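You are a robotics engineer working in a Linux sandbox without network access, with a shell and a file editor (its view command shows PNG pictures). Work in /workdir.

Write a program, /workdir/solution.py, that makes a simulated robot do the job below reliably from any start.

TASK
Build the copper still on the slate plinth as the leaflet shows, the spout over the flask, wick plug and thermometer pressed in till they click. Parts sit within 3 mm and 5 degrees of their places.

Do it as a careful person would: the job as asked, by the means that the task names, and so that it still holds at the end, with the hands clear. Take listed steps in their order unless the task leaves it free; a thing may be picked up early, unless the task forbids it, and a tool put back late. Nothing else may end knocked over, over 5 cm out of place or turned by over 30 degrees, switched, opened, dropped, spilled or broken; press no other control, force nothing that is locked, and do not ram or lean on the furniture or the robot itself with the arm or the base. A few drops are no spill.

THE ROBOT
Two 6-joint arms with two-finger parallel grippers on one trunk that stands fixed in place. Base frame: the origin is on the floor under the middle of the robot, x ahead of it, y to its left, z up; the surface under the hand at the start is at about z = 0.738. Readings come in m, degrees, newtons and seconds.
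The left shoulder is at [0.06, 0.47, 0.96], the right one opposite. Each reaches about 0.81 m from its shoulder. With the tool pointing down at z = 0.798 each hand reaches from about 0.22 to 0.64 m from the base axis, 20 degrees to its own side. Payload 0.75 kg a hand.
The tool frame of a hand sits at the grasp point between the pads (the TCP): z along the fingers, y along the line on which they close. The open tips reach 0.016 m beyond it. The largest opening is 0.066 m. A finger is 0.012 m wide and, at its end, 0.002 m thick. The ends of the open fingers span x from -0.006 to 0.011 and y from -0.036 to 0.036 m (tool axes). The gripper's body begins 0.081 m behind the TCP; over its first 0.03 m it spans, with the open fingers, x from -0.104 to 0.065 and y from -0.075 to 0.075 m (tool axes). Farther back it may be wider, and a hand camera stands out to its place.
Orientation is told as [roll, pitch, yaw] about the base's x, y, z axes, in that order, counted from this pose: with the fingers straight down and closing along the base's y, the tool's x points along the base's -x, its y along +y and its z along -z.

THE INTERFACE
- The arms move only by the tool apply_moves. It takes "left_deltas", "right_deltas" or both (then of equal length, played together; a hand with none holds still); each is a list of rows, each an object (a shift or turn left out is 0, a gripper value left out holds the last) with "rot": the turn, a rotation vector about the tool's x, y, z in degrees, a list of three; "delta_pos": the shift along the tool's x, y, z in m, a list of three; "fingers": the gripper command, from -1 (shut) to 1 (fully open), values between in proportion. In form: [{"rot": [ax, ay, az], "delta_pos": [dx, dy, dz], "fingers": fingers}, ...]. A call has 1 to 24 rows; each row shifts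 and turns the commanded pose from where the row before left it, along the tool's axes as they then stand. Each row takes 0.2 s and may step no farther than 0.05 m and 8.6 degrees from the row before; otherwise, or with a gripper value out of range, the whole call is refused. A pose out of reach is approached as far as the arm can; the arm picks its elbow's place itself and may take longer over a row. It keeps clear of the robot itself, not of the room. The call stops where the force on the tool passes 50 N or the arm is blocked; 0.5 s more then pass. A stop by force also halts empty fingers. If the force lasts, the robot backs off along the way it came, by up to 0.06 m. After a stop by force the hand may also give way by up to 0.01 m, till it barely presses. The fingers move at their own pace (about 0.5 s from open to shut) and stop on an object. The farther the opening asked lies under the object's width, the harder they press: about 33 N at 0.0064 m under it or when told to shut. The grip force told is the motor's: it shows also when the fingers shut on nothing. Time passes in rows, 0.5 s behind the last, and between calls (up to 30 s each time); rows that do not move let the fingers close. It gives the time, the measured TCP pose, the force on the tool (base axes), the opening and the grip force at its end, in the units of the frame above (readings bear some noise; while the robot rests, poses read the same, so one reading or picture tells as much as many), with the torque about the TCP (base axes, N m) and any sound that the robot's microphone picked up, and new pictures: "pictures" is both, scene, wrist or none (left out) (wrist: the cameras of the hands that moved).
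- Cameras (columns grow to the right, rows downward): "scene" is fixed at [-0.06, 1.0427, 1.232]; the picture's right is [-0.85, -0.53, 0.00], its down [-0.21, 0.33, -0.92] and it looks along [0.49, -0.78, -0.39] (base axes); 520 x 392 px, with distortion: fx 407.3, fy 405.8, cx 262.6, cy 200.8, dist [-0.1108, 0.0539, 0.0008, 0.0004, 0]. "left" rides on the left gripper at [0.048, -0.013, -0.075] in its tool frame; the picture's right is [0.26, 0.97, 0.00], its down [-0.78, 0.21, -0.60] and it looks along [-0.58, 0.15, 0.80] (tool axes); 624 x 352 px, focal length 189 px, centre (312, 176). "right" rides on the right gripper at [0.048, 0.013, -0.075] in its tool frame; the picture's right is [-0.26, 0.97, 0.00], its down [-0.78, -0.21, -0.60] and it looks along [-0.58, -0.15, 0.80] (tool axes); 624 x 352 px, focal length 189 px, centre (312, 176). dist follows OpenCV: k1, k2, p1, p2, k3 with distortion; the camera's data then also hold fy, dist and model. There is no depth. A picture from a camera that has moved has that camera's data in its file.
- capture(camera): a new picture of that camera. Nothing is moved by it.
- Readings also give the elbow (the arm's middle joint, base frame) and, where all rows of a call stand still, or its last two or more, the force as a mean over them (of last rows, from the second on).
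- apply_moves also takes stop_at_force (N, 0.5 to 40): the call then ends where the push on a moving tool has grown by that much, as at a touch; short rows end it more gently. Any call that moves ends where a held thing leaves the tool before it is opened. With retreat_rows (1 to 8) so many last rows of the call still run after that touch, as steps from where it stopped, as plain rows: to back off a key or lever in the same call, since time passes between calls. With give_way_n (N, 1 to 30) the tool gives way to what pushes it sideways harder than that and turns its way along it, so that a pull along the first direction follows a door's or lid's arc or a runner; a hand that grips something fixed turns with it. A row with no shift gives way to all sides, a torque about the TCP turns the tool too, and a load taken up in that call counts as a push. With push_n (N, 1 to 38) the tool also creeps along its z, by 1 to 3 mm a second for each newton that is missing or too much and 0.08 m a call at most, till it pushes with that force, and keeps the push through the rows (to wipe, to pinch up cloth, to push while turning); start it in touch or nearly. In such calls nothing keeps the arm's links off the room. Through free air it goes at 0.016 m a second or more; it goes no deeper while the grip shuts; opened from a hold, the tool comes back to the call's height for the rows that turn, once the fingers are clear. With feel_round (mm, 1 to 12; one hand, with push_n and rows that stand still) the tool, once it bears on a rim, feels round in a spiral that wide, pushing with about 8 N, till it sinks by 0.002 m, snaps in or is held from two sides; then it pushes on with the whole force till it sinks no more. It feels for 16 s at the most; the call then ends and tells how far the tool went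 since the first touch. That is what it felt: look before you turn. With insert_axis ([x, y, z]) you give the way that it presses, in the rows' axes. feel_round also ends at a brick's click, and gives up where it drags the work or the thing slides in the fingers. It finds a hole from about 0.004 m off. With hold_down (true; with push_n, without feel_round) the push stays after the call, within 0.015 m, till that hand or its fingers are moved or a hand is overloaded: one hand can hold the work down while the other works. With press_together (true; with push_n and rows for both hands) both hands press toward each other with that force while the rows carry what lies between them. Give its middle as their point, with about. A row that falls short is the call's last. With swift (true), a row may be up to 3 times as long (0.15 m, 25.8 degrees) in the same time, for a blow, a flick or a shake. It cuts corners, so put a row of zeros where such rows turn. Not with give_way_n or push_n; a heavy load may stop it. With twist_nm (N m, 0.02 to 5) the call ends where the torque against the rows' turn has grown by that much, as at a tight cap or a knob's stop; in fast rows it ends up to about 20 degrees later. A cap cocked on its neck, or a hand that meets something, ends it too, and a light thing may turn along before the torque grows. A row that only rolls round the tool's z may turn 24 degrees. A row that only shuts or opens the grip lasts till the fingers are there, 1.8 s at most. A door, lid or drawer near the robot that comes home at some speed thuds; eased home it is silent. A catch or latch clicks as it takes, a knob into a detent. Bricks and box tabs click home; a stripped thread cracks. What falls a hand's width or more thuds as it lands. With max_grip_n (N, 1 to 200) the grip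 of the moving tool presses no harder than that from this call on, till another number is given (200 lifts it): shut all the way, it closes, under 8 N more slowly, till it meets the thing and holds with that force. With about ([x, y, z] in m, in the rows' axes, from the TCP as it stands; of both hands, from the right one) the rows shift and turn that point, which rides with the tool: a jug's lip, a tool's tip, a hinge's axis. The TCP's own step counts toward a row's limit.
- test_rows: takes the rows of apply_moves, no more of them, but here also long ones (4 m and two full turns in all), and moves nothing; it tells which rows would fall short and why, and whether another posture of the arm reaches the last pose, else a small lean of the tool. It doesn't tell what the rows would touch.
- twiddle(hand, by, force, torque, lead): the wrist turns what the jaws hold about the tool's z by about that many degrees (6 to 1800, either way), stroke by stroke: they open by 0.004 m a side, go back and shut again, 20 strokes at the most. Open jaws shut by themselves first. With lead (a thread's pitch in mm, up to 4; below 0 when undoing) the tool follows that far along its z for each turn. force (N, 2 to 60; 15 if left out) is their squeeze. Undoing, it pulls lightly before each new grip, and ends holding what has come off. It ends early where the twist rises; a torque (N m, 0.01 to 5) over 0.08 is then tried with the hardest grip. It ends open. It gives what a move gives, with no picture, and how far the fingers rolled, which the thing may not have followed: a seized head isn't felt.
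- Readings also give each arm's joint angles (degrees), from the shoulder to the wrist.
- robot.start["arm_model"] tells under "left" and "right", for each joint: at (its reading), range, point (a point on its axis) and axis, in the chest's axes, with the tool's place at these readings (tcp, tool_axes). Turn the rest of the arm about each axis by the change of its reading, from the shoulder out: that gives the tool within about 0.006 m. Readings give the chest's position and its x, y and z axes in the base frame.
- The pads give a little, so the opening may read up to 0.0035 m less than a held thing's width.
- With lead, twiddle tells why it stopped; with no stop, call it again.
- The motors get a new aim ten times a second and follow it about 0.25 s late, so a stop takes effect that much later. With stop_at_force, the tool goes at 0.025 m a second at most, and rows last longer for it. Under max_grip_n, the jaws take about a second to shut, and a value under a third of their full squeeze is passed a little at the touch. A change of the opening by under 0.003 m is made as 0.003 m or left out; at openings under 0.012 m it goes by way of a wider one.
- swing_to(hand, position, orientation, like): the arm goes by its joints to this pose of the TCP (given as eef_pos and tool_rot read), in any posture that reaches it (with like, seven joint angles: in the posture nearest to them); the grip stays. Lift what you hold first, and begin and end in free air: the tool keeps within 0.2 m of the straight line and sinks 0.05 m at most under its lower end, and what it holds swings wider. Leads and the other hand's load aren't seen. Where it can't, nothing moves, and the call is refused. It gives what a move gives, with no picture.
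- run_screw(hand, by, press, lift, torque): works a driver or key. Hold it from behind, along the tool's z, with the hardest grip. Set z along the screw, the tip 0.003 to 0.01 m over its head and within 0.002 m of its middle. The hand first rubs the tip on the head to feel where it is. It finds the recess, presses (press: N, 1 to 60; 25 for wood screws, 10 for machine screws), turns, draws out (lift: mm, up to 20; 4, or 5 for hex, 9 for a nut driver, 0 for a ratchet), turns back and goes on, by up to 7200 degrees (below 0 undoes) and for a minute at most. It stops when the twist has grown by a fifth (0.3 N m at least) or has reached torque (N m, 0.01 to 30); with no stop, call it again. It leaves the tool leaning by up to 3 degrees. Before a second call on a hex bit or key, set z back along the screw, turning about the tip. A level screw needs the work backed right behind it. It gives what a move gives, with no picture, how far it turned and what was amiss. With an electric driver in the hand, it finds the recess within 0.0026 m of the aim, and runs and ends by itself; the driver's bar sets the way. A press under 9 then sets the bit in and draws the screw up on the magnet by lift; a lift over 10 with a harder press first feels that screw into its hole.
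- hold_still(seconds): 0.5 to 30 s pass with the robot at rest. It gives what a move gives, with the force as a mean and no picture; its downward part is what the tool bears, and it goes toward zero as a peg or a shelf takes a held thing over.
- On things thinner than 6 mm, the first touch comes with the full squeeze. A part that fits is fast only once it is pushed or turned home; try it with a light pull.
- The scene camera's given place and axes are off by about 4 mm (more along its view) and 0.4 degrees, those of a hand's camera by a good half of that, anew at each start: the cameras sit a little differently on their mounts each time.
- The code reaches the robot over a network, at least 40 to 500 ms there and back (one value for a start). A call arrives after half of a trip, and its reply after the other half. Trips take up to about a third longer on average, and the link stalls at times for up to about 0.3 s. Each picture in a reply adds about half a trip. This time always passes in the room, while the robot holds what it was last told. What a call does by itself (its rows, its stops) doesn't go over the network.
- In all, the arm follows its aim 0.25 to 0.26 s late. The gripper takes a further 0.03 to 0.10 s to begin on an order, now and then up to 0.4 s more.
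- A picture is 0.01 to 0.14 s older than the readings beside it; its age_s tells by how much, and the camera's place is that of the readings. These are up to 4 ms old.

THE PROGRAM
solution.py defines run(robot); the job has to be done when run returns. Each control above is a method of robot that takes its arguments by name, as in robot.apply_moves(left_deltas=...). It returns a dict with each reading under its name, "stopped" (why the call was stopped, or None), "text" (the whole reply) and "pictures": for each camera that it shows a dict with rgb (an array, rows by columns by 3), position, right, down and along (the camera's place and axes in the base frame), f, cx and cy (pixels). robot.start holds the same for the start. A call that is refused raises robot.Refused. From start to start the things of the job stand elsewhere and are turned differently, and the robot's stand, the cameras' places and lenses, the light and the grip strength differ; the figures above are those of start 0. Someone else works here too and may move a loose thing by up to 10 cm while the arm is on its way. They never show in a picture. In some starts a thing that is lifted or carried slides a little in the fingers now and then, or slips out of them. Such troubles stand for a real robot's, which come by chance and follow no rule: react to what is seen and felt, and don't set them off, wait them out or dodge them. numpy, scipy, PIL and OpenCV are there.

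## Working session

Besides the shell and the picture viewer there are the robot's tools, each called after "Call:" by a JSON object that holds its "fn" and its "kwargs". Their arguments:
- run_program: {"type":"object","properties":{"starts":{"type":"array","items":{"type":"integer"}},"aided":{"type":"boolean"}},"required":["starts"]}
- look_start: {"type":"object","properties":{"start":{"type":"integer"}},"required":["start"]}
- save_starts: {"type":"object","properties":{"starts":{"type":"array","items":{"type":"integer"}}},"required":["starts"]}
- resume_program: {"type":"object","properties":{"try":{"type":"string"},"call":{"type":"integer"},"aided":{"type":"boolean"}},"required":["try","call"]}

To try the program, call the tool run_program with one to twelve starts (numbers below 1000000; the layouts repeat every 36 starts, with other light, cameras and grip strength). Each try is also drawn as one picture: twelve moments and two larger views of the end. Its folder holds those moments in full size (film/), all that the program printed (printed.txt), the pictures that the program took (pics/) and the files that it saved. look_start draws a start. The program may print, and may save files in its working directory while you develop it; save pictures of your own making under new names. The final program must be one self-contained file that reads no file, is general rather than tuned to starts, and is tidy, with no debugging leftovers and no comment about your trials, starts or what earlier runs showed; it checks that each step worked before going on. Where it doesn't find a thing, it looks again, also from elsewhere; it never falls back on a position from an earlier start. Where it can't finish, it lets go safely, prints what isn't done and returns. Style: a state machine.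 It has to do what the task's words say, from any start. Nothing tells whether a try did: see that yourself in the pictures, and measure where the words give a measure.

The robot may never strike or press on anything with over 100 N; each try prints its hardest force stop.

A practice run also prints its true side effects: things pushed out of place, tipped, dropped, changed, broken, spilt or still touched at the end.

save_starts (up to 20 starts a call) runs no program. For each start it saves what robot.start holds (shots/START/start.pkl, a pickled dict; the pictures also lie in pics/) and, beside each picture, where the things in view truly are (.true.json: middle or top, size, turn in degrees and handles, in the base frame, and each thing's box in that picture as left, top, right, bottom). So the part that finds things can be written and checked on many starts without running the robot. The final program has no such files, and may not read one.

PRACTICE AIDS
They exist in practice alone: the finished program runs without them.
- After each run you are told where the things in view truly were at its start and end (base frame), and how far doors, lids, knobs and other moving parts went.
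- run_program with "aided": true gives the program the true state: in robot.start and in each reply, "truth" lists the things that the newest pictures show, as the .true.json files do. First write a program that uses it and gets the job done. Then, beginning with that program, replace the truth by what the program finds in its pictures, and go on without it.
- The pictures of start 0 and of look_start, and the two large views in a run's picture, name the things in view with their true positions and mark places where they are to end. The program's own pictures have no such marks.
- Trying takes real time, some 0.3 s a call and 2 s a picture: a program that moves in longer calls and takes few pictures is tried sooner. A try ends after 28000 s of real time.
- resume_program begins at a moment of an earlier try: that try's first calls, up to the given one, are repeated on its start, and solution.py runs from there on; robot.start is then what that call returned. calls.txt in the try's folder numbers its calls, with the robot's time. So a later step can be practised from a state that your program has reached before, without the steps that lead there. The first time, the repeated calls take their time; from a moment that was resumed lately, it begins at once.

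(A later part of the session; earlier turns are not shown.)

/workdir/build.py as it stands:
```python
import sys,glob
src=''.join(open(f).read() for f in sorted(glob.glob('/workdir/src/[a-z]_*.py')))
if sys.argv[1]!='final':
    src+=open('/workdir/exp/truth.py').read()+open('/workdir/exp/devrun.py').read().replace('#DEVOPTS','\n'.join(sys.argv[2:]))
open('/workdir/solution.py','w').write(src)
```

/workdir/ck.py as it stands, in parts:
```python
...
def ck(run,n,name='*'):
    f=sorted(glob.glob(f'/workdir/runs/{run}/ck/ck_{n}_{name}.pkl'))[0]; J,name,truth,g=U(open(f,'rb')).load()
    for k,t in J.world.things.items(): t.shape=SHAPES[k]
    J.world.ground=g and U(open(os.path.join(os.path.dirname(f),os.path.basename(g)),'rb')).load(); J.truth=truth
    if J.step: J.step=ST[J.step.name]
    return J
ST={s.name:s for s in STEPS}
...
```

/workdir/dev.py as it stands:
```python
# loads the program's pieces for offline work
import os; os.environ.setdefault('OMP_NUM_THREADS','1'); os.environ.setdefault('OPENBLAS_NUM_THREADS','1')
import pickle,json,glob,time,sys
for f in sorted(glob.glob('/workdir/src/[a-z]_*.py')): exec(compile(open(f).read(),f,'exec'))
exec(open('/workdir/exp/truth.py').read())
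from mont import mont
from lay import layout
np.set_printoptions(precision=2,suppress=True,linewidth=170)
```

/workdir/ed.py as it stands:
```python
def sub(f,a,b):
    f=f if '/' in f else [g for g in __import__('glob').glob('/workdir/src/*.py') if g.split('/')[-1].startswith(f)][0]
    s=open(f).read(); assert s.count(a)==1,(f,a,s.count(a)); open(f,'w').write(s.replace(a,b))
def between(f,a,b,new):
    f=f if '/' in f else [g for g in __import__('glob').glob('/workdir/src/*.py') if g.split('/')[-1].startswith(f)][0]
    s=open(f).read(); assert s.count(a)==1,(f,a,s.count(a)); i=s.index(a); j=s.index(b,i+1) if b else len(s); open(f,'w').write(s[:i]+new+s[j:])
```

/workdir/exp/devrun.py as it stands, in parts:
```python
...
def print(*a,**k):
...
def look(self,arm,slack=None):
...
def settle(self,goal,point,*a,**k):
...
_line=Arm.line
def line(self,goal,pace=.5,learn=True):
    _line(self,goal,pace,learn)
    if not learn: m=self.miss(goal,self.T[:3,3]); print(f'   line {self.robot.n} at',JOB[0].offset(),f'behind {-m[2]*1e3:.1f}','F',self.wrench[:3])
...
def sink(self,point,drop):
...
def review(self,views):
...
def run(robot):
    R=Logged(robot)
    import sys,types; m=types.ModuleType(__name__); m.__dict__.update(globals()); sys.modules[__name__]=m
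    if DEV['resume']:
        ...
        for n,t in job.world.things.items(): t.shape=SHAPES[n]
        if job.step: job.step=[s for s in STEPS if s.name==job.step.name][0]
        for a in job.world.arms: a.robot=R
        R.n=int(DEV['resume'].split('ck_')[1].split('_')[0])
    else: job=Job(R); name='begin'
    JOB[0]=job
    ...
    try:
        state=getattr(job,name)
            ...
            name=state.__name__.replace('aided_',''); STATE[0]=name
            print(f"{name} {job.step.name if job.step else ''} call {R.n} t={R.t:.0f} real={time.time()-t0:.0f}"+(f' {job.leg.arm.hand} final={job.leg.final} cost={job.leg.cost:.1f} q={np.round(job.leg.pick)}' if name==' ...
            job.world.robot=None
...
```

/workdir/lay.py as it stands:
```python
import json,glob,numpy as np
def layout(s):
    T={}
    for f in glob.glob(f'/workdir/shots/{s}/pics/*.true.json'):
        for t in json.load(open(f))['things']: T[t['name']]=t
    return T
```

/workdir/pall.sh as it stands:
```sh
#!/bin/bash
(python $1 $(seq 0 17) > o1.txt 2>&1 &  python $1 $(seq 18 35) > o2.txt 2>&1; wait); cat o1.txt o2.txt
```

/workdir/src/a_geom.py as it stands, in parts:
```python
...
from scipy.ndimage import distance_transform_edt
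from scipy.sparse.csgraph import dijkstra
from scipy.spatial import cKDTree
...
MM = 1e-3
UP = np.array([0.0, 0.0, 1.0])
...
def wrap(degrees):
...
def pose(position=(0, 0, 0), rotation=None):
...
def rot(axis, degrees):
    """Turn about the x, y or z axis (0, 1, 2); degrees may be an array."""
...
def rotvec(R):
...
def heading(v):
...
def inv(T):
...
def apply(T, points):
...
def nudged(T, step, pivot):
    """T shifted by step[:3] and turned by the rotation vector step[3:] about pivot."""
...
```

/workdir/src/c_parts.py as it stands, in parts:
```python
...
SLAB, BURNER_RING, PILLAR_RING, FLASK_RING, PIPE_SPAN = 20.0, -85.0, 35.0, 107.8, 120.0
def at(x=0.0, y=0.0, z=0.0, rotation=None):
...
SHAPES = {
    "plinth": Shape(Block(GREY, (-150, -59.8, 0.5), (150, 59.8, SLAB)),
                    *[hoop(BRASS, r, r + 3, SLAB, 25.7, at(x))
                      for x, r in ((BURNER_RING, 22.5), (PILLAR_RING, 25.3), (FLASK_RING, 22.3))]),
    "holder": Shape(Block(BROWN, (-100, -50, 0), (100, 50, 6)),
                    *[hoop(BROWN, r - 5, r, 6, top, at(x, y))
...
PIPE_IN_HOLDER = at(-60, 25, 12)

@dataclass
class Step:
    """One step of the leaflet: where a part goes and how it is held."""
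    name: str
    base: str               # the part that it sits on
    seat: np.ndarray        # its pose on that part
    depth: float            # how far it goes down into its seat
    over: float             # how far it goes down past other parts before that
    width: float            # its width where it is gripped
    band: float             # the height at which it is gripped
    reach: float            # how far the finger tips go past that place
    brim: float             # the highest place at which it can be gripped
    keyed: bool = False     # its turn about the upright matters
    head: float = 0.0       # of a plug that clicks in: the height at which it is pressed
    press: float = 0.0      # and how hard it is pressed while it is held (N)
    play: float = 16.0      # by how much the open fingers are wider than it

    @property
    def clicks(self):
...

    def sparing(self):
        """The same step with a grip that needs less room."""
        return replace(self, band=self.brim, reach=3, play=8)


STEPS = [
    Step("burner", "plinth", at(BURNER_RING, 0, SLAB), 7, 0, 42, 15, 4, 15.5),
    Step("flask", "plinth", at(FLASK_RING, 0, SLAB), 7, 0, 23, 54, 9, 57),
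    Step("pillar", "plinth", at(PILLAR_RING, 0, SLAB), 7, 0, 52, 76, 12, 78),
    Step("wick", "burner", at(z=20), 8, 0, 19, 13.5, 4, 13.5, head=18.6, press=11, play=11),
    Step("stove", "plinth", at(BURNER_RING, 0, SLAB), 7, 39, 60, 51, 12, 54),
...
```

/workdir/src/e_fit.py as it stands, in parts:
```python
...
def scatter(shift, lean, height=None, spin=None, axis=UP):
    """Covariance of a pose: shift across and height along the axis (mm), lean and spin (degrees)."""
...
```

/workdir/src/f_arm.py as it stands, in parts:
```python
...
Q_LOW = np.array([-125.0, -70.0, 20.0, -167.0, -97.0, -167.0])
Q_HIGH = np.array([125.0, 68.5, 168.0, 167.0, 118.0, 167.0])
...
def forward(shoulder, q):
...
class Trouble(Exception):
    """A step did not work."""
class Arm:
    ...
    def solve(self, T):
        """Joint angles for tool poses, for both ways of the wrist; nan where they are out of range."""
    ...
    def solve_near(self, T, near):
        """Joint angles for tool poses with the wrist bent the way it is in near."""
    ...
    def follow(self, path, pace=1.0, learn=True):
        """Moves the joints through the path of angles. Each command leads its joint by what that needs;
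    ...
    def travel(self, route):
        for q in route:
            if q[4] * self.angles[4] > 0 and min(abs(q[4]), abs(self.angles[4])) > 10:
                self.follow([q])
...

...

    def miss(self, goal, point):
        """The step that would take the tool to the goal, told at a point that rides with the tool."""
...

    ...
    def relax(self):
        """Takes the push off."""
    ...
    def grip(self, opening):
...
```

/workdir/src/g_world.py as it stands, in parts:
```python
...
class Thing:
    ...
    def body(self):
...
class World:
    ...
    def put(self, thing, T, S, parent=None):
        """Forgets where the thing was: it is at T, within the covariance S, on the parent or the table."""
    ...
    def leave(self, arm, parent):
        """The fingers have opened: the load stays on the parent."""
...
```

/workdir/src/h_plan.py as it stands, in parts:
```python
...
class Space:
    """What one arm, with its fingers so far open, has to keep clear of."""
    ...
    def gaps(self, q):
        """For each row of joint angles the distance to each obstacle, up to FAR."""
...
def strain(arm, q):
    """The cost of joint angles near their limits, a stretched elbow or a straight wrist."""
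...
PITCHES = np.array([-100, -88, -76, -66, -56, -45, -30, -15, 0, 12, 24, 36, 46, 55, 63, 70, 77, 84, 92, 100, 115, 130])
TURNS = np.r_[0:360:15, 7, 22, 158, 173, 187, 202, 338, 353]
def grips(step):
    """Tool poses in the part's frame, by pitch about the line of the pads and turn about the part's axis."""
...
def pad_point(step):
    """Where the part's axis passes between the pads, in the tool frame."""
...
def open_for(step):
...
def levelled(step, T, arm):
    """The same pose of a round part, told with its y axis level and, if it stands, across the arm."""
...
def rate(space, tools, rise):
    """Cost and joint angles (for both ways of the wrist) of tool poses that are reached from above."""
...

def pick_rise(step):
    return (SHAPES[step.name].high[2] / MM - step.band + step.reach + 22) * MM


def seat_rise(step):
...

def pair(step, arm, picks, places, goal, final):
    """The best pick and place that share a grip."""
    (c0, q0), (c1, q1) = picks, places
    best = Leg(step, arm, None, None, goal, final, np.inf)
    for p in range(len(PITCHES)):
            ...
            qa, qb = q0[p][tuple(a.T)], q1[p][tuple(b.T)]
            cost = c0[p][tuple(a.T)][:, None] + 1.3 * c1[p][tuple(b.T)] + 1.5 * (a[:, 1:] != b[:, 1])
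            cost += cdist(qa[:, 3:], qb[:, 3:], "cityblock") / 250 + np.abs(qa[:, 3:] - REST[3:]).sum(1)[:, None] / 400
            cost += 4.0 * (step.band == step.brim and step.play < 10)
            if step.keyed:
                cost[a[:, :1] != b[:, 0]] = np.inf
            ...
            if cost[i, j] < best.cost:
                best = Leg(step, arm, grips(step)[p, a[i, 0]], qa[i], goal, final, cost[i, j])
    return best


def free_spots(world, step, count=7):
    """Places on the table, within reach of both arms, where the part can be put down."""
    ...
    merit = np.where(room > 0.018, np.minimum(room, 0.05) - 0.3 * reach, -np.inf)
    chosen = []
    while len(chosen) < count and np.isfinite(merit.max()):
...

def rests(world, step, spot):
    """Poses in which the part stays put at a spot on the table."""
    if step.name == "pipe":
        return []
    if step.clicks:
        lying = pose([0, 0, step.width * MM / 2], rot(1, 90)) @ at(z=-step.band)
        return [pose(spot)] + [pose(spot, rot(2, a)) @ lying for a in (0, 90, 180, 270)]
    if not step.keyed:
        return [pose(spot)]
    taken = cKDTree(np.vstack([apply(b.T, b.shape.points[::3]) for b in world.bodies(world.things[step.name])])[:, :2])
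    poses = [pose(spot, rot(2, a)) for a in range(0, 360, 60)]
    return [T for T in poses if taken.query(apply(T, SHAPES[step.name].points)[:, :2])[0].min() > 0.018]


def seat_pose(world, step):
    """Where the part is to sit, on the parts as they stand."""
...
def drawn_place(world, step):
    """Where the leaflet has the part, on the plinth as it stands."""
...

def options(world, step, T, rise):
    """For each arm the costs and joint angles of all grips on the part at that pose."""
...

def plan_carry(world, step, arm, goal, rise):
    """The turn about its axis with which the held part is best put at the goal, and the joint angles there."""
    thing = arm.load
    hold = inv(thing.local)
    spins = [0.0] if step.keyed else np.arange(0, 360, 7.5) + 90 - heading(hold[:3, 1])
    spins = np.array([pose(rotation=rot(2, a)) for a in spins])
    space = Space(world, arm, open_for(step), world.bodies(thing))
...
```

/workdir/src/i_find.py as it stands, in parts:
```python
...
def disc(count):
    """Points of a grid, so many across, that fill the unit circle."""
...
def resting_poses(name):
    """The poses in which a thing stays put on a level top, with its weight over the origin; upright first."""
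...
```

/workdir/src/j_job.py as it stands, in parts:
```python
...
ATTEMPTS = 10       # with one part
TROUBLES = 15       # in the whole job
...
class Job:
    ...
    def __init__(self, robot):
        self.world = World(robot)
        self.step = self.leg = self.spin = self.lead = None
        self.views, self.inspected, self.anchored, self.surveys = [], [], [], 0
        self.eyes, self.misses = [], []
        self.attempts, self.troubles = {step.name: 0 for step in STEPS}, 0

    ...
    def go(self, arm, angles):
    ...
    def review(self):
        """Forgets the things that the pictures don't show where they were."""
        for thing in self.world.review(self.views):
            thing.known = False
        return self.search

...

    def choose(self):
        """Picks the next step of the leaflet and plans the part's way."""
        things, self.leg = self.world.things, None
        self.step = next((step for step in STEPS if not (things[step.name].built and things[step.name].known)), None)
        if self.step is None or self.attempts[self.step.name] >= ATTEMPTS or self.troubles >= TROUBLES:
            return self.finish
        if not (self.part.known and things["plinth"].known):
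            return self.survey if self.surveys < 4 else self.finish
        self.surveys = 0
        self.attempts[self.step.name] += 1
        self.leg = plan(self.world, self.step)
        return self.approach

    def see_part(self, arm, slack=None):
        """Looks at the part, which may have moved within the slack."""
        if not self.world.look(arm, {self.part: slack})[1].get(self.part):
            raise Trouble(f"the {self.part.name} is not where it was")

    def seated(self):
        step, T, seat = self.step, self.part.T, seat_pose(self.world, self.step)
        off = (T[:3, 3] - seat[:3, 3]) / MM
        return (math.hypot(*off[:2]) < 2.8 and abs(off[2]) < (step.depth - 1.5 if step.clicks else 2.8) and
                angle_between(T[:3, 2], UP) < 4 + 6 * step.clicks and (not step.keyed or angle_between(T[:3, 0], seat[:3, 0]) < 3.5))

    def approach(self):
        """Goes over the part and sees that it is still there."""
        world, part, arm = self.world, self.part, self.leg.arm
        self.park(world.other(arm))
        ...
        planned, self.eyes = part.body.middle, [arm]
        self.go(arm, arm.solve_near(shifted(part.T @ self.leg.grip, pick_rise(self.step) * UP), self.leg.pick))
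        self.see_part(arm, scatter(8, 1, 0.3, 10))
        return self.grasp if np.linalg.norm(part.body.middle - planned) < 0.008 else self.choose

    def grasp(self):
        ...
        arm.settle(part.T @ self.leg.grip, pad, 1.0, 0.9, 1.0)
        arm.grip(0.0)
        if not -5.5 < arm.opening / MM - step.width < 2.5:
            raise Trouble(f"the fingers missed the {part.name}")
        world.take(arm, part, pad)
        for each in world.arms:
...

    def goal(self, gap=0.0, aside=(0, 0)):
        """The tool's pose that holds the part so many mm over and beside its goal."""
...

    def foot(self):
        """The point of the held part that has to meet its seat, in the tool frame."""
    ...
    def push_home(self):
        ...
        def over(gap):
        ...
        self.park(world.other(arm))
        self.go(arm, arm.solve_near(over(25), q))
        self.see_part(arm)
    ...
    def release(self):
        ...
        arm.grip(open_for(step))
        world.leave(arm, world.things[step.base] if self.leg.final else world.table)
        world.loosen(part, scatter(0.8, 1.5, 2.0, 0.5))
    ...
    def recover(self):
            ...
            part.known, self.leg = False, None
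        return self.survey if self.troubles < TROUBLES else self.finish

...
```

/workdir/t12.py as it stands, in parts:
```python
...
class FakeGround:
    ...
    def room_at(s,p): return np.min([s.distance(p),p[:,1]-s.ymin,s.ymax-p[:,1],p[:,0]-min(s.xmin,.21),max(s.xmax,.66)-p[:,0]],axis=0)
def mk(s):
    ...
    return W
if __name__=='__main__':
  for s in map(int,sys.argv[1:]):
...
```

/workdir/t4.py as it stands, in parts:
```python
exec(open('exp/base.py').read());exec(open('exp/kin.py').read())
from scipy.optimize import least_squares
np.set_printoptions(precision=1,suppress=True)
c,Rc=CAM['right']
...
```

View /workdir/v/o.png

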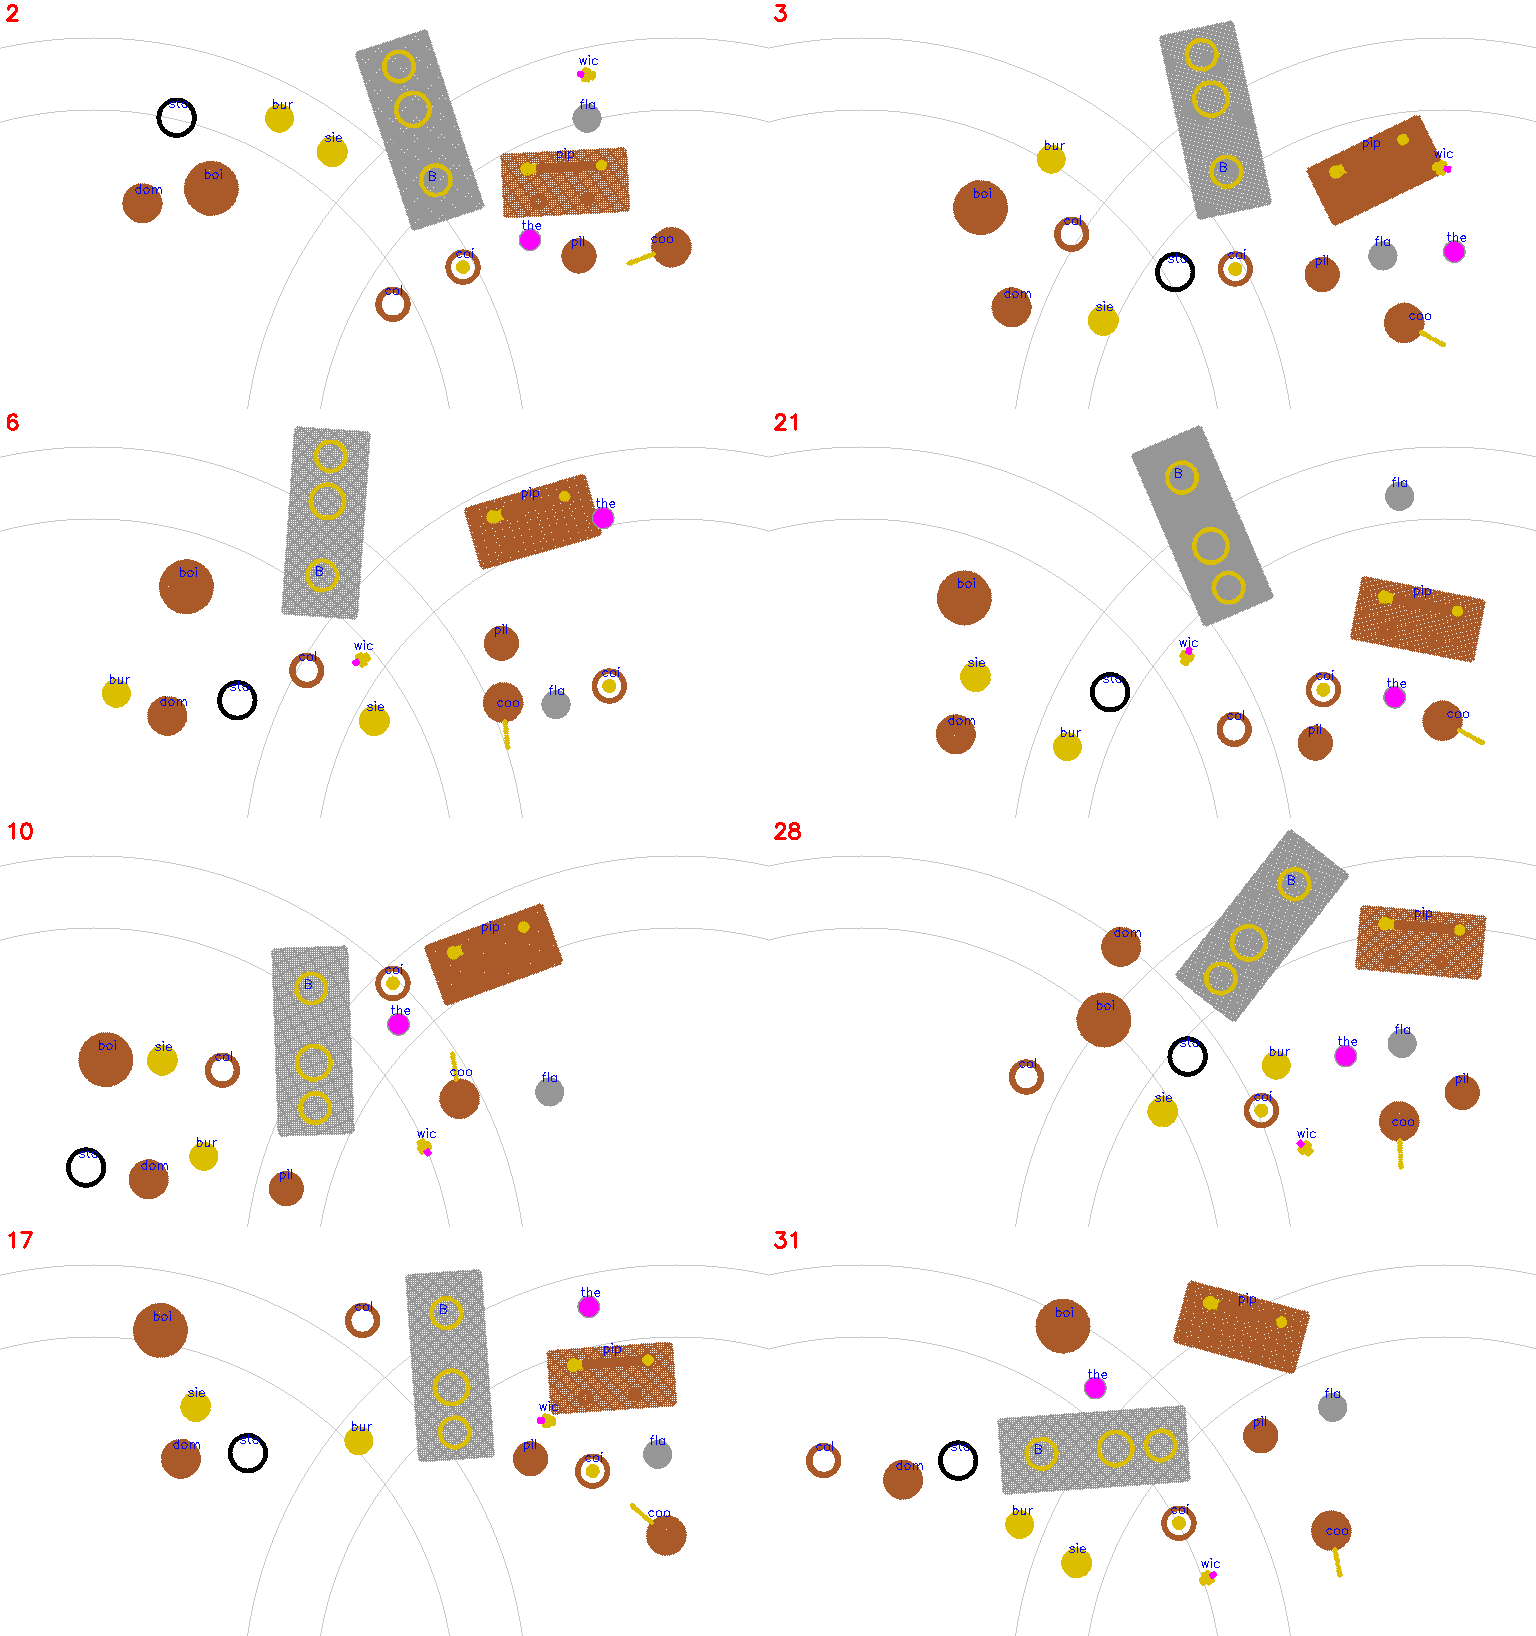

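```bash
cd /workdir && cat > /tmp/e.py <<'EOF'
from ed import *
sub('c_','''    play: float = 16.0      # by how much the open fingers are wider than it
''','''    play: float = 16.0      # by how much the open fingers are wider than it
    risk: float = 0.0       # what the planner charges for this grip
''')
sub('c_','reach=3, play=8)','reach=3, play=8, risk=4.0)')
sub('h_','''            cost += 4.0 * (step.band == step.brim and step.play < 10)
''','')
sub('h_','''1.5 * (a[:, 1:] != b[:, 1])''','''1.5 * (a[:, 1:] != b[:, 1]) + step.risk''')
open('/workdir/src/c_parts.py','a').write('''# The plinth can be towed by any of its rings; here the seat is that ring's place.
TOWS = [Step("plinth", "table", at(x), 0, 0, width, 27, 2.5, 27)
        for x, width in ((BURNER_RING, 51), (PILLAR_RING, 56.6), (FLASK_RING, 50.6))]
''')
between('h_','def rests(','def seat_pose','''def rests(world, step, spot):
    """Poses in which the part stays put at a spot on the table."""
    if step.clicks:
        lying = pose([0, 0, step.width * MM / 2], rot(1, 90)) @ at(z=-step.band)
        return [pose(spot)] + [pose(spot, rot(2, a)) @ lying for a in (0, 90, 180, 270)]
    if not step.keyed:
        return [pose(spot)]
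    ways = [T for T in resting_poses(step.name) if abs(T[2, 1]) > 0.95] if step.name == "pipe" else [np.eye(4)]
    poses = [pose(spot, rot(2, a)) @ way for way in ways for a in range(0, 360, 60)]
    return [T for T in poses if room(world, step, apply(T, SHAPES[step.name].points[::5])).min() > 0.018]


''')
between('h_','def free_spots(','    chosen = []','''def room(world, step, points):
    """How far the table is free round each point, but for the step's own part."""
    taken = np.vstack([apply(b.T, b.shape.points[::3]) for b in world.bodies(world.things[step.name])])
    return np.minimum(cKDTree(taken[:, :2]).query(points[:, :2])[0], world.ground.room_at(points))


def free_spots(world, step, count=7):
    """Places on the table, within reach of both arms, where the part can be put down."""
    thing = world.things[step.name]
    spots = np.stack(np.meshgrid(np.arange(0.23, 0.62, 0.015), np.arange(-0.33, 0.34, 0.015), [world.floor]), -1).reshape(-1, 3)
    free = room(world, step, spots) - thing.shape.high[1]
    reach = np.max([np.linalg.norm((spots - arm.shoulder)[:, :2], axis=1) for arm in world.arms], axis=0)
    merit = np.where(free > 0.018, np.minimum(free, max(0.05, thing.shape.radius)) - 0.3 * reach, -np.inf)
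''')
between('h_','def options(','def plan_carry','''def options(world, step, T, rise, others):
    """For each arm the costs and joint angles of all grips on the part at that pose, among the other bodies."""
    bodies = others + [world.things[step.name].body.at(T)]
    return [rate(Space(world, arm, open_for(step), bodies), levelled(step, T, arm) @ grips(step), rise) for arm in world.arms]


def foreseen(world, step, done):
    """The bodies round the step's part as they will stand when some other steps are done."""
    places = {other.name: drawn_place(world, other) for other in done if not world.things[other.name].built}
    return [body.at(places.get(body.name, body.T)) for body in world.bodies(world.things[step.name])]


def plan(world, step, aside=False):
    """The next leg of a part's way to its seat: straight there, or aside to a spot where it is gripped anew."""
    thing, kinds = world.things[step.name], (step, step.sparing())
    now, then = world.bodies(thing), foreseen(world, step, STEPS[:ORDER[step.name]])
    seat = drawn_place(world, step) if aside else seat_pose(world, step)

    def rated(T, rise, others):
        return [options(world, kind, T, rise(kind), others) for kind in kinds]

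    def best(picks, places, goal, final):
        return min((pair(kind, arm, a, b, goal, final) for kind, *both in zip(kinds, picks, places)
                    for arm, a, b in zip(world.arms, *both)), key=lambda leg: leg.cost)

    picks, seats = rated(thing.T, pick_rise, now), rated(seat, seat_rise, then)
    legs = [] if aside else [best(picks, seats, seat, True)]
    if aside or legs[0].cost > 6:
        for rest in (T for spot in free_spots(world, step) for T in rests(world, step, spot)):
            there = rated(rest, pick_rise, now)
            leg = best(picks, there, rest, False)
            leg.cost = 0.55 * leg.cost + best(rated(rest, pick_rise, then) if aside else there, seats, seat, True).cost + 1.5
            legs.append(leg)
    leg = min(legs, key=lambda each: each.cost, default=None)
    if leg is None or not np.isfinite(leg.cost):
        raise Trouble(f"no grip takes the {step.name} to its place")
    leg.grip = inv(thing.T) @ levelled(step, thing.T, leg.arm) @ leg.grip
    return leg


def in_the_way(world, step):
    """Later steps whose parts have to go aside now: they hem in this step's part, or the growing still will hem them in."""
    def pick_cost(each, others):
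        kind = each.sparing()
        return min(20.0, *(cost.min() for cost, _ in options(world, kind, world.things[kind.name].T, pick_rise(kind), others)))

    part = world.things[step.name]
    cost = pick_cost(step, world.bodies(part))
    for later in STEPS[ORDER[step.name] + 1:]:
        thing = world.things[later.name]
        if thing.known and not thing.built:
            if cost > 9 and pick_cost(step, world.bodies(part, thing)) < cost - 6:
                yield later
            elif (pick_cost(later, foreseen(world, later, STEPS[:ORDER[later.name]])) > 9 and
                  pick_cost(later, foreseen(world, later, [step])) > pick_cost(later, world.bodies(thing)) + 1):
                yield later


def plan_tow(world, home):
    """The leg that brings the plinth's rings into better reach, if that is worth it; it stays near its home pose."""
    plinth, rings = world.things["plinth"], np.array([tow.seat[:3, 3] for tow in TOWS])
    outline = plinth.shape.solids[0].creases[::5, :3]

    def hardship(T):
        reach = cdist(apply(T, rings)[:, :2], [arm.shoulder[:2] for arm in world.arms]).min(1)
        return np.sum((np.maximum(reach - [0.62, 0.63, 0.64], 0) / 0.02) ** 2)

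    goals = [nudged(home, np.r_[shift, 0, 0, 0, math.radians(spin)], home[:3, 3])
             for shift in 0.042 * np.vstack([disc(9), rot(2, np.arange(0, 360, 12))[:, 0, :2]]) for spin in np.linspace(-25, 25, 11)]
    picks = [(tow, arm, hold, rate(Space(world, arm, open_for(tow), world.bodies()), plinth.T @ hold @ grips(tow), pick_rise(tow)))
             for tow in TOWS for arm in world.arms for hold in [inv(plinth.T) @ levelled(tow, plinth.T @ tow.seat, arm)]]
    least = np.minimum(room(world, TOWS[0], apply(plinth.T, outline)) - 0.002, 0.012)
    for goal in sorted((T for T in goals if hardship(T) < hardship(plinth.T) - 10), key=hardship):
        swept = np.linspace(apply(plinth.T, outline), apply(goal, outline), 4)[1:]
        if (room(world, TOWS[0], swept.reshape(-1, 3)).reshape(3, -1) > least).all():
            legs = []
            for tow, arm, hold, rated in picks:
                space = Space(world, arm, open_for(tow), world.bodies(plinth))
                leg = pair(replace(tow, keyed=True), arm, rated, rate(space, goal @ hold @ grips(tow), pick_rise(tow)), goal, False)
                if np.isfinite(leg.cost) and np.isfinite(arm.solve_near(goal @ hold @ leg.grip, leg.pick)).all():
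                    legs.append(replace(leg, grip=hold @ leg.grip))
            if legs:
                return min(legs, key=lambda each: each.cost)
    return None


''')
sub('c_','''# The plinth can be towed''','''ORDER = {step.name: number for number, step in enumerate(STEPS)}
# The plinth can be towed''')
between('/workdir/t12.py',"if __name__",None,'''def tell(leg):
    p=180-math.degrees(math.atan2(leg.grip[:3,:3][2,0]*-1,leg.grip[2,2]))
    return f'{leg.arm.hand[0].upper()}{"s" if leg.step.play<10 else ""}{wrap(p):.0f}({leg.cost:.0f})'
def rings(W): return (cdist(apply(W.things['plinth'].T,[t.seat[:3,3] for t in TOWS])[:,:2],[a.shoulder[:2] for a in W.arms]).min(1)*100).round().astype(int)
if __name__=='__main__':
  for s in map(int,sys.argv[1:]):
    W=mk(s); out=[]; t0=time.time(); pl=W.things['plinth']
    leg=plan_tow(W,pl.T)
    if leg: a=rings(W); h=heading(pl.T[:3,0]); W.put(pl,leg.goal,scatter(1,1)); out.append(f'TOW{a}{rings(W)}{wrap(heading(pl.T[:3,0])-h):.0f}@{leg.step.seat[0,3]*1e3:.0f}'+tell(leg))
    for st in STEPS:
        th=W.things[st.name]; o=''; big=0
        for other in in_the_way(W,st):
            try: leg=plan(W,other,True); W.put(W.things[other.name],leg.goal,scatter(1,1)); out.append(f'[{st.name[:4]}:ASIDE {other.name[:4]} {tell(leg)}]')
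            except Trouble: out.append(f'[{st.name[:4]}:no aside {other.name[:4]}]')
        for k in range(3):
            try: leg=plan(W,st)
            except Trouble: o+='FAIL'; break
            o+=tell(leg); big=max(big,leg.cost+5*(leg.step.play<10))
            W.put(th,leg.goal,scatter(1,1))
            if leg.final: break
        W.put(th,seat_pose(W,st),scatter(1,1)); th.built=True
        if big>9 or 'FAIL' in o or (st.name=='pipe' and k): out.append(f'{st.name[:4]}:{o}')
    print(s,' '.join(out),f'{time.time()-t0:.0f}s',flush=True)
''')
EOF
PYTHONPATH=. python /tmp/e.py && time ./pall.sh t12.py
```

```text
0  33s
1  17s
2 TOW[61 72 79][59 68 73]-25@-85R12(1) burn:FAIL wick:Rs-100(13)R55(5) stov:FAIL 25s
3 TOW[60 71 78][58 66 71]-25@-85R12(1) 18s
4 wick:R84(9)R46(5) 22s
5  21s
6 TOW[62 72 78][61 68 73]20@-85L12(1) 40s
7  25s
8  17s
9  26s
10 pipe:R70(13)L-76(7) 38s
11  15s
12  21s
13  20s
14  21s
15 TOW[71 62 57][64 60 55]-25@108L12(1) 17s
16 wick:R130(13)L55(7)R24(2) 28s
17 TOW[72 62 56][66 59 55]-25@108R0(1) boil:FAIL colu:Ls55(11)R36(2) 28s
18  23s
19 TOW[58 70 77][55 65 72]-25@-85R0(1) wick:Rs92(11)R55(5) 21s
20 TOW[59 69 75][58 64 69]-25@-85R12(1) 16s
21 TOW[78 66 59][72 62 57]-25@108R12(1) wick:R92(10)R46(8) 32s
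22 wick:R100(10)L46(5) 22s
23  17s
24 wick:R-100(9)R-45(5) 28s
25  19s
26  16s
27  16s
28 TOW[70 64 62][63 63 64]-25@108R24(2) pipe:FAIL 34s
29  22s
30 wick:R-66(10)L46(5) 20s
31 [dome:ASIDE ther L12(4)] 36s
32 TOW[73 63 57][67 60 57]-25@108R0(1) 25s
33  20s
34  17s
35  21s
real	7m11.944s
user	12m47.554s
sys	1m3.463s
```

```bash
cd /workdir && cat > t16.py <<'EOF'
from t12 import *
from ck import ck,ST
def why(W,st,T,rise):
    th=W.things[st.name]; bs=W.bodies(th)+[th.body.at(T)]; o=[]
    for arm in W.arms:
        sp=Space(W,arm,open_for(st),bs); names=['floor','platf','ground']+[b.name for b in bs]; tools=levelled(st,T,arm)@grips(st)
        c,_=rate(sp,tools,rise)
        if np.isfinite(c).any():
            f=np.isfinite(c).any(2)
            o.append(arm.hand[0]+f'ok{c.min():.0f}:'+(','.join(map(str,PITCHES[f.any(1)])) if not st.keyed else ' '.join(f'{p}{sorted(TURNS[r].tolist())}'.replace(' ','') for p,r in zip(PITCHES,f) if r.any() and p>=0))); continue
        q=arm.solve(tools); k=np.isfinite(strain(arm,q))
        if not k.any(): o.append(arm.hand[0]+('-' if not np.isfinite(q).all(-1).any() else 'strain')); continue
        g=sp.gaps(q[k]); i=g.min(1).argmax(); o.append(f'{arm.hand[0]}{k.sum()}:{names[g[i].argmin()]}{g[i].min()*1e3:.0f}')
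    return ' '.join(o)
def diag(W,st):
    st=st.sparing()
    return f'{st.name} {W.things[st.name].T[:3,3]} PICK {why(W,st,W.things[st.name].T,pick_rise(st))}\n  PLACE {why(W,st,seat_pose(W,st),seat_rise(st))}'
if __name__=='__main__':
  for a in sys.argv[1:]:
    if 'start' in a:
        J=ck(*a.split(':')); st=next(s for s in STEPS if not J.world.things[s.name].built); print(a,diag(J.world,st)); continue
    s,ns=a.split(':'); W=mk(int(s)); pl=W.things['plinth']; leg=plan_tow(W,pl.T)
    if leg: W.put(pl,leg.goal,scatter(1,1))
    for st in STEPS:
        if st.name[:4] in ns.split(','): print(s,'leaflet' in W.ground.L,diag(W,st))
        W.put(W.things[st.name],seat_pose(W,st),scatter(1,1))
EOF
python t16.py 2:burn,stov 17:boil 28:pipe; python - <<'EOF'
from dev import *
for T in resting_poses('pipe'): print(T[2])
EOF
```

```text
2 False burner [0.63 0.17 0.75] PICK l268:ground-16 r-
  PLACE lok2:-45,36,46,55,63,70 rok1:-45,-30,-15,0,12,24,36,46,55,63
2 False stove [0.63 0.34 0.75] PICK l457:ground-11 r-
  PLACE lok1:-66,-56,-45,36,46,55,63,70,77,84,92 rok1:-56,-45,-30,-15,12,24,36,46,55,63,70,77,84,92
17 False boiler [0.65 0.36 0.75] PICK l439:ground-21 r-
  PLACE l- rok1:-100,-88,-76,-66,-56,-45,-30,24,36,46,55,63,70,77,84,92,100,115
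28 False pipe [ 0.65 -0.37  0.76] PICK l- rok1:12[30,45,60,75,90,105,120,135,150,158,165,173,180] 24[22,30,45,60,75,90,105,120,135,150,158,165,173,180,187] 36[60,75,90,105,120,135,150,158,165,173,180,187] 46[75,90,120,135,150,158,165,173,180,187] 55[60,75,90,120,135,150,158,165,173,180] 63[60,75,90,105,120,135,150,158,165,173,180] 70[60,75,90,105,120,135,150,158,165,173] 77[75,90,105,120,135,150,158,165,173] 84[75,90,105,120,173] 92[75,90,105] 100[90]
  PLACE l- rok1:36[240,255,270,285,300] 46[225,240,255,270,285,300,315] 55[210,225,240,255,270,285,300,315] 63[202,210,225,240,255,270,285,300,315] 70[202,210,225,240,255,285,300,315,330] 77[202,210,225,240,255,270,285,300,315,330] 84[240,255,270,285,300,315,330] 92[255,270,285,300,315,330] 100[270,285,300,315,330] 115[270,285,300,315,330]
[0. 0. 1. 0.]
[-0.04 -1.   -0.04  0.01]
[-0.06  1.   -0.08  0.02]
```

```bash
cd /workdir && cat > /tmp/e.py <<'EOF'
from ed import *
# legs know what they end on
between('h_','@dataclass\nclass Leg','def pick_rise','''@dataclass
class Leg:
    """One move of a part by one arm."""
    step: Step
    arm: Arm
    cost: float = np.inf
    grip: np.ndarray = None         # the tool's pose in the part's frame
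    pick: np.ndarray = None         # joint angles at the pick
    place: np.ndarray = None        # and at the goal
    onto: Thing = None              # what the part is put on
    goal: np.ndarray = None         # its pose on that, unless it goes to its seat

    @property
    def final(self):
        return self.goal is None


''')
sub('h_','def pair(step, arm, picks, places, goal, final):','def pair(step, arm, picks, places):')
sub('h_','Leg(step, arm, None, None, goal, final, np.inf)','Leg(step, arm)')
sub('h_','Leg(step, arm, grips(step)[p, a[i, 0]], qa[i], goal, final, cost[i, j])','Leg(step, arm, cost[i, j], grips(step)[p, a[i, 0]], qa[i], qb[j])')
between('h_','def rests(','def seat_pose','''def rests(world, step):
    """Poses in which the part stays put on its way, each with what it then rests on."""
    shape, holder, ways = SHAPES[step.name], world.things["holder"], [np.eye(4)]
    if step.name == "pipe":
        ways = resting_poses("pipe")[1:]
        for R in rot(2, np.arange(60, 301, 30)) if holder.known else ():
            T = holder.T @ PIPE_IN_HOLDER @ pose(rotation=R)
            if room(world, apply(T, shape.points[::5]), holder, world.things["pipe"]).min() > 0.018:
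                yield T, holder
    if step.clicks:
        ways += [pose([0, 0, step.width * MM / 2], rot(2, a) @ rot(1, 90)) @ at(z=-step.band) for a in range(0, 360, 90)]
    if step.keyed:
        ways = [pose(rotation=rot(2, a)) @ way for way in ways for a in range(0, 360, 60)]
    for T in (shifted(way, spot) for spot in free_spots(world, step) for way in ways):
        if not step.keyed or room(world, apply(T, shape.points[::5]), world.things[step.name]).min() > 0.018:
            yield T, world.table


''')
sub('h_','''def room(world, step, points):
    """How far the table is free round each point, but for the step's own part."""
    taken = np.vstack([apply(b.T, b.shape.points[::3]) for b in world.bodies(world.things[step.name])])''','''def room(world, points, *without):
    """How far the table is free round each point, but for some things."""
    taken = np.vstack([apply(b.T, b.shape.points[::3]) for b in world.bodies(*without)])''')
sub('h_','room(world, step, spots)','room(world, spots, thing)')
between('h_','    def best(picks, places, goal','    leg = min(legs','''    def best(picks, places):
        return min((pair(kind, arm, a, b) for kind, *both in zip(kinds, picks, places)
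                    for arm, a, b in zip(world.arms, *both)), key=lambda each: each.cost)

    picks, seats = rated(thing.T, pick_rise, now), rated(seat, seat_rise, then)
    legs = [] if aside else [replace(best(picks, seats), onto=world.things[step.base])]
    if aside or legs[0].cost > 6:
        for rest, onto in rests(world, step):
            there = rated(rest, pick_rise, now)
            leg, onward = best(picks, there), best(rated(rest, pick_rise, then) if aside else there, seats)
            legs.append(replace(leg, cost=0.55 * leg.cost + onward.cost + 1.5, onto=onto, goal=inv(onto.T) @ rest))
''')
between('h_','    least = np.minimum(room(','    return None','''    least = np.minimum(room(world, apply(plinth.T, outline), plinth) - 0.002, 0.012)
    for goal in sorted((T for T in goals if hardship(T) < hardship(plinth.T) - 10), key=hardship):
        swept = np.linspace(apply(plinth.T, outline), apply(goal, outline), 4)[1:]
        if (room(world, swept.reshape(-1, 3), plinth).reshape(3, -1) > least).all():
            legs = []
            for tow, arm, hold, rated in picks:
                space = Space(world, arm, open_for(tow), world.bodies(plinth))
                leg = pair(tow, arm, rated, rate(space, goal @ hold @ grips(tow), pick_rise(tow)))
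                if np.isfinite(leg.cost) and np.abs(leg.place - leg.pick).max() < 60:
                    legs.append(replace(leg, grip=hold @ leg.grip, onto=world.table, goal=inv(world.table.T) @ goal))
            if legs:
                return min(legs, key=lambda each: each.cost)
''')
sub('h_','''    picks = [(tow, arm, hold, rate(Space(world, arm, open_for(tow), world.bodies()), plinth.T @ hold @ grips(tow), pick_rise(tow)))
             for tow in TOWS for arm in world.arms for hold in [inv(plinth.T) @ levelled(tow, plinth.T @ tow.seat, arm)]]
''','''    picks = [(tow, arm, rate(Space(world, arm, open_for(tow), world.bodies()), plinth.T @ tow.seat @ grips(tow), pick_rise(tow)))
             for tow in TOWS for arm in world.arms]
''')
sub('h_','for tow, arm, hold, rated in picks','for tow, arm, rated in picks')
sub('h_','goal @ hold @ grips(tow)','goal @ tow.seat @ grips(tow)')
sub('h_','grip=hold @ leg.grip','grip=tow.seat @ leg.grip')
sub('c_','width, 27, 2.5, 27)','width, 27, 2.5, 27, keyed=True)')
sub('h_','''    hold = inv(thing.local)
    spins = [0.0] if step.keyed else np.arange(0, 360, 7.5) + 90 - heading(hold[:3, 1])
''','''    hold, across = inv(thing.local), (inv(goal) @ levelled(step, goal, arm))[:3, 1]
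    spins = [0.0] if step.keyed else np.arange(0, 360, 7.5) + heading(across) - heading(hold[:3, 1])
''')
# straight moves that bear with the joints' limits
between('f_','    def line(self','    def miss(','''    def reach(self, goal, near):
        """The joint angles, not far from near, that come closest to a pose within their ranges and with a bent wrist."""
        low, high = Q_LOW - [0, 0, 8, 4, 4, 4], Q_HIGH + [0, 0.5, 4, 4, 4, 4]
        (low if near[4] > self.bias[4] else high)[4] = math.copysign(5.0, near[4] - self.bias[4])

        def misfit(q):
            T = forward(self.shoulder, q + self.bias)
            return np.r_[(T - goal)[:3, 3] / MM, np.degrees(rotvec(T @ inv(goal))) * [1, 1, 0.4], (q + self.bias - near) / 80]

        found = least_squares(misfit, np.clip(near - self.bias, low, high), bounds=(low, high), ftol=1e-4)
        if np.abs(found.fun).max() > 6:
            raise Trouble(f"the {self.hand} arm does not reach")
        return found.x + self.bias

    def line(self, goal, pace=0.5, learn=True):
        """Takes the tool straight to a pose nearby."""
        start, tcp, path = self.T, self.T[:3, 3], [self.angles]
        step = np.r_[goal[:3, 3] - tcp, rotvec(goal[:3, :3] @ start[:3, :3].T)]
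        for share in np.linspace(0, 1, 2 + int(np.linalg.norm(step * [1, 1, 1, 0.1, 0.1, 0.1]) / 0.012))[1:]:
            path.append(self.reach(nudged(start, share * step, tcp), path[-1]))
        self.follow(path[1:], pace, learn)

''')
sub('a_','from scipy.sparse','from scipy.optimize import least_squares\nfrom scipy.sparse')
sub('f_','''            if q[4] * self.angles[4] > 0 and min(abs(q[4]), abs(self.angles[4])) > 10:''','''            bends = self.q[4], q[4] - self.bias[4]
            if min(bends) > 4 or max(bends) < -4:''')
# job
sub('j_','self.step = self.leg = self.spin = self.lead = None','self.step = self.leg = self.spin = self.lead = self.home = None')
sub('j_','{step.name: 0 for step in STEPS}','dict.fromkeys(SHAPES, 0)')
between('j_','    def choose(self)','    def see_part','''    def choose(self):
        """Picks the next step of the leaflet and plans the next move for it."""
        world, things, self.leg = self.world, self.world.things, None
        self.step = next((step for step in STEPS if not (things[step.name].built and things[step.name].known)), None)
        if self.step is None or self.attempts[self.step.name] >= ATTEMPTS or self.troubles >= TROUBLES:
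            return self.finish
        if not (self.part.known and things["plinth"].known):
            return self.survey if self.surveys < 4 else self.finish
        self.leg = self.preparation() or plan(world, self.step)
        self.step, self.surveys = self.leg.step, 0
        self.attempts[self.step.name] += 1
        return self.approach

    def preparation(self):
        """A move that has to come before the step: the empty plinth comes nearer, or a part goes out of the way."""
        world = self.world
        if self.step is STEPS[0] and self.attempts["plinth"] < 3:
            leg = plan_tow(world, world.table.T @ self.home if self.home is not None else world.things["plinth"].T)
            if leg:
                return leg
        for later in in_the_way(world, self.step):
            if self.attempts[later.name] < 3:
                with suppress(Trouble):
                    return plan(world, later, aside=True)
        return None

''')
sub('j_','''        self.go(arm, arm.solve_near(shifted(part.T @ self.leg.grip, pick_rise(self.step) * UP), self.leg.pick))
        self.see_part(arm, scatter(8, 1, 0.3, 10))
        return self.grasp if np.linalg.norm(part.body.middle - planned) < 0.008 else self.choose
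''','''        self.go(arm, arm.reach(shifted(part.T @ self.leg.grip, pick_rise(self.step) * UP), self.leg.pick))
        self.see_part(arm, scatter(8, 1, 0.3, 10))
        if np.linalg.norm(part.body.middle - planned) > 0.008:
            return self.choose
        return self.tow if part.name == "plinth" else self.grasp

    def shut(self):
        arm = self.leg.arm
        arm.grip(0.0)
        if not -5.5 < arm.opening / MM - self.step.width < 2.5:
            raise Trouble(f"the fingers missed the {self.step.name}")

    def tow(self):
        """Takes the plinth by a ring and slides it nearer."""
        world, step, plinth, arm = self.world, self.step, self.part, self.leg.arm
        self.home = plinth.local if self.home is None else self.home
        arm.line(shifted(plinth.T @ self.leg.grip, 0.008 * UP))
        self.see_part(arm)
        arm.settle(shifted(plinth.T @ self.leg.grip, 0.004 * UP), pad_point(step), 1.0)
        arm.sink(pad_point(step), 0.012)
        arm.relax()
        self.shut()
        hold = inv(plinth.T) @ arm.T
        arm.line(world.table.T @ self.leg.goal @ hold, pace=0.15, learn=False)
        arm.relax()
        T = arm.T @ inv(hold)
        arm.grip(open_for(step))
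        world.put(plinth, pose(np.r_[T[:2, 3], world.floor], rot(2, heading(T[:3, 0]))), scatter(5, 0.02, 0.1, 6))
        arm.line(shifted(arm.T, 0.04 * UP), pace=0.3)
        self.see_part(arm, scatter(12, 0, 0, 10))
        return self.choose
''')
sub('j_','''        arm.grip(0.0)
        if not -5.5 < arm.opening / MM - step.width < 2.5:
            raise Trouble(f"the fingers missed the {part.name}")
        world.take''','''        self.shut()
        world.take''')
between('j_','    def goal(self','    def foot(','''    def target(self):
        leg = self.leg
        return seat_pose(self.world, self.step) if leg.final else leg.onto.T @ leg.goal

    def goal(self, gap=0.0, aside=(0, 0)):
        """The tool's pose that holds the part so many mm over and beside its target."""
        return shifted(self.target() @ self.spin @ inv(self.part.local), np.r_[aside, gap] * MM)

    def carry(self):
        """Takes the part over its target."""
        world, step, leg, arm = self.world, self.step, self.leg, self.leg.arm
        rise = pick_rise(step) if leg.onto is world.table else seat_rise(step)
        self.spin, leg.place = plan_carry(world, step, arm, self.target(), rise)
        self.go(arm, arm.reach(self.goal(rise / MM), leg.place))
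        world.look(arm)
        return self.set_down if leg.onto is world.table else self.align

''')
sub('j_','self.go(arm, arm.solve_near(over(25), q))','self.go(arm, arm.reach(over(25), q))')
sub('j_','world.leave(arm, world.things[step.base] if self.leg.final else world.table)','world.leave(arm, self.leg.onto)')
sub('j_','''        for rest in (T for spot in free_spots(world, step) for T in rests(world, step, spot)):
            with suppress(Trouble):
                plan_carry(world, step, leg.arm, rest, pick_rise(step))
                leg.goal, leg.final = rest, False
''','''        for rest, onto in rests(world, step):
            with suppress(Trouble):
                plan_carry(world, step, leg.arm, rest, pick_rise(step))
                leg.goal, leg.onto = inv(onto.T) @ rest, onto
''')
between('j_','''        """Forgets the things that the pictures''','        return self.search','''        """Forgets the things that the pictures don't show where they were, unless they are built in."""
        doubted = self.world.review(self.views)
        built = [thing for thing in self.world.things.values() if thing.built and thing.known and thing not in doubted]
        for thing in doubted:
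            thing.known = thing.built and any(np.linalg.norm((other.T - thing.T)[:2, 3]) < 0.006 and
                                              (ORDER[other.name] > ORDER[thing.name] or thing.shape.radius < 0.035)
                                              for other in built)
''')
sub('j_','return self.survey if self.troubles < TROUBLES else self.finish','return self.survey if self.troubles < TROUBLES and self.surveys < 3 else self.finish')
sub('/workdir/t12.py','W.put(pl,leg.goal,','W.put(pl,W.table.T@leg.goal,')
sub('/workdir/t16.py','W.put(pl,leg.goal,','W.put(pl,W.table.T@leg.goal,')
sub('/workdir/t12.py','W.things[other.name],leg.goal,','W.things[other.name],leg.onto.T@leg.goal,')
sub('/workdir/t12.py','''            W.put(th,leg.goal,scatter(1,1))
            if leg.final: break
''','''            if leg.final: break
            W.put(th,leg.onto.T@leg.goal,scatter(1,1)); o+='H'*(leg.onto.name=='holder')
''')
sub('/workdir/exp/devrun.py',"        if job.step: job.step=[s for s in STEPS if s.name==job.step.name][0]\n","")
sub('/workdir/ck.py',"    if J.step: J.step=ST[J.step.name]\n","")
sub('/workdir/exp/devrun.py',"final={job.leg.final} ","onto={job.leg.onto.name} risk={job.step.risk:.0f} ")
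sub('j_','self.step is STEPS[0] and','ORDER[self.step.name] == 0 and')
EOF
PYTHONPATH=. python /tmp/e.py && (python t12.py 10 28 & python t12.py 21 31; wait); python - <<'EOF'
from dev import *
print({n:round(s.radius*1e3) for n,s in SHAPES.items()})
EOF
```

```text
21 TOW[78 66 59][72 62 57]-25@108R12(1) wick:R92(10)R46(8) 33s
10 pipe:R36(11)HR70(8) 39s
31 [dome:ASIDE ther L12(4)] 38s
28 TOW[70 64 62][63 63 64]-25@108R24(2) pipe:R12(6)HR36(4) 36s
{'plinth': 164, 'holder': 118, 'burner': 27, 'flask': 40, 'pillar': 51, 'wick': 16, 'stove': 45, 'boiler': 50, 'sieve': 31, 'column': 38, 'dome': 42, 'cooler': 69, 'coil': 56, 'pipe': 82, 'thermometer': 23}
```

```bash
cd /workdir && python build.py dev && python -c "import solution"
```

```text
(no output)
```

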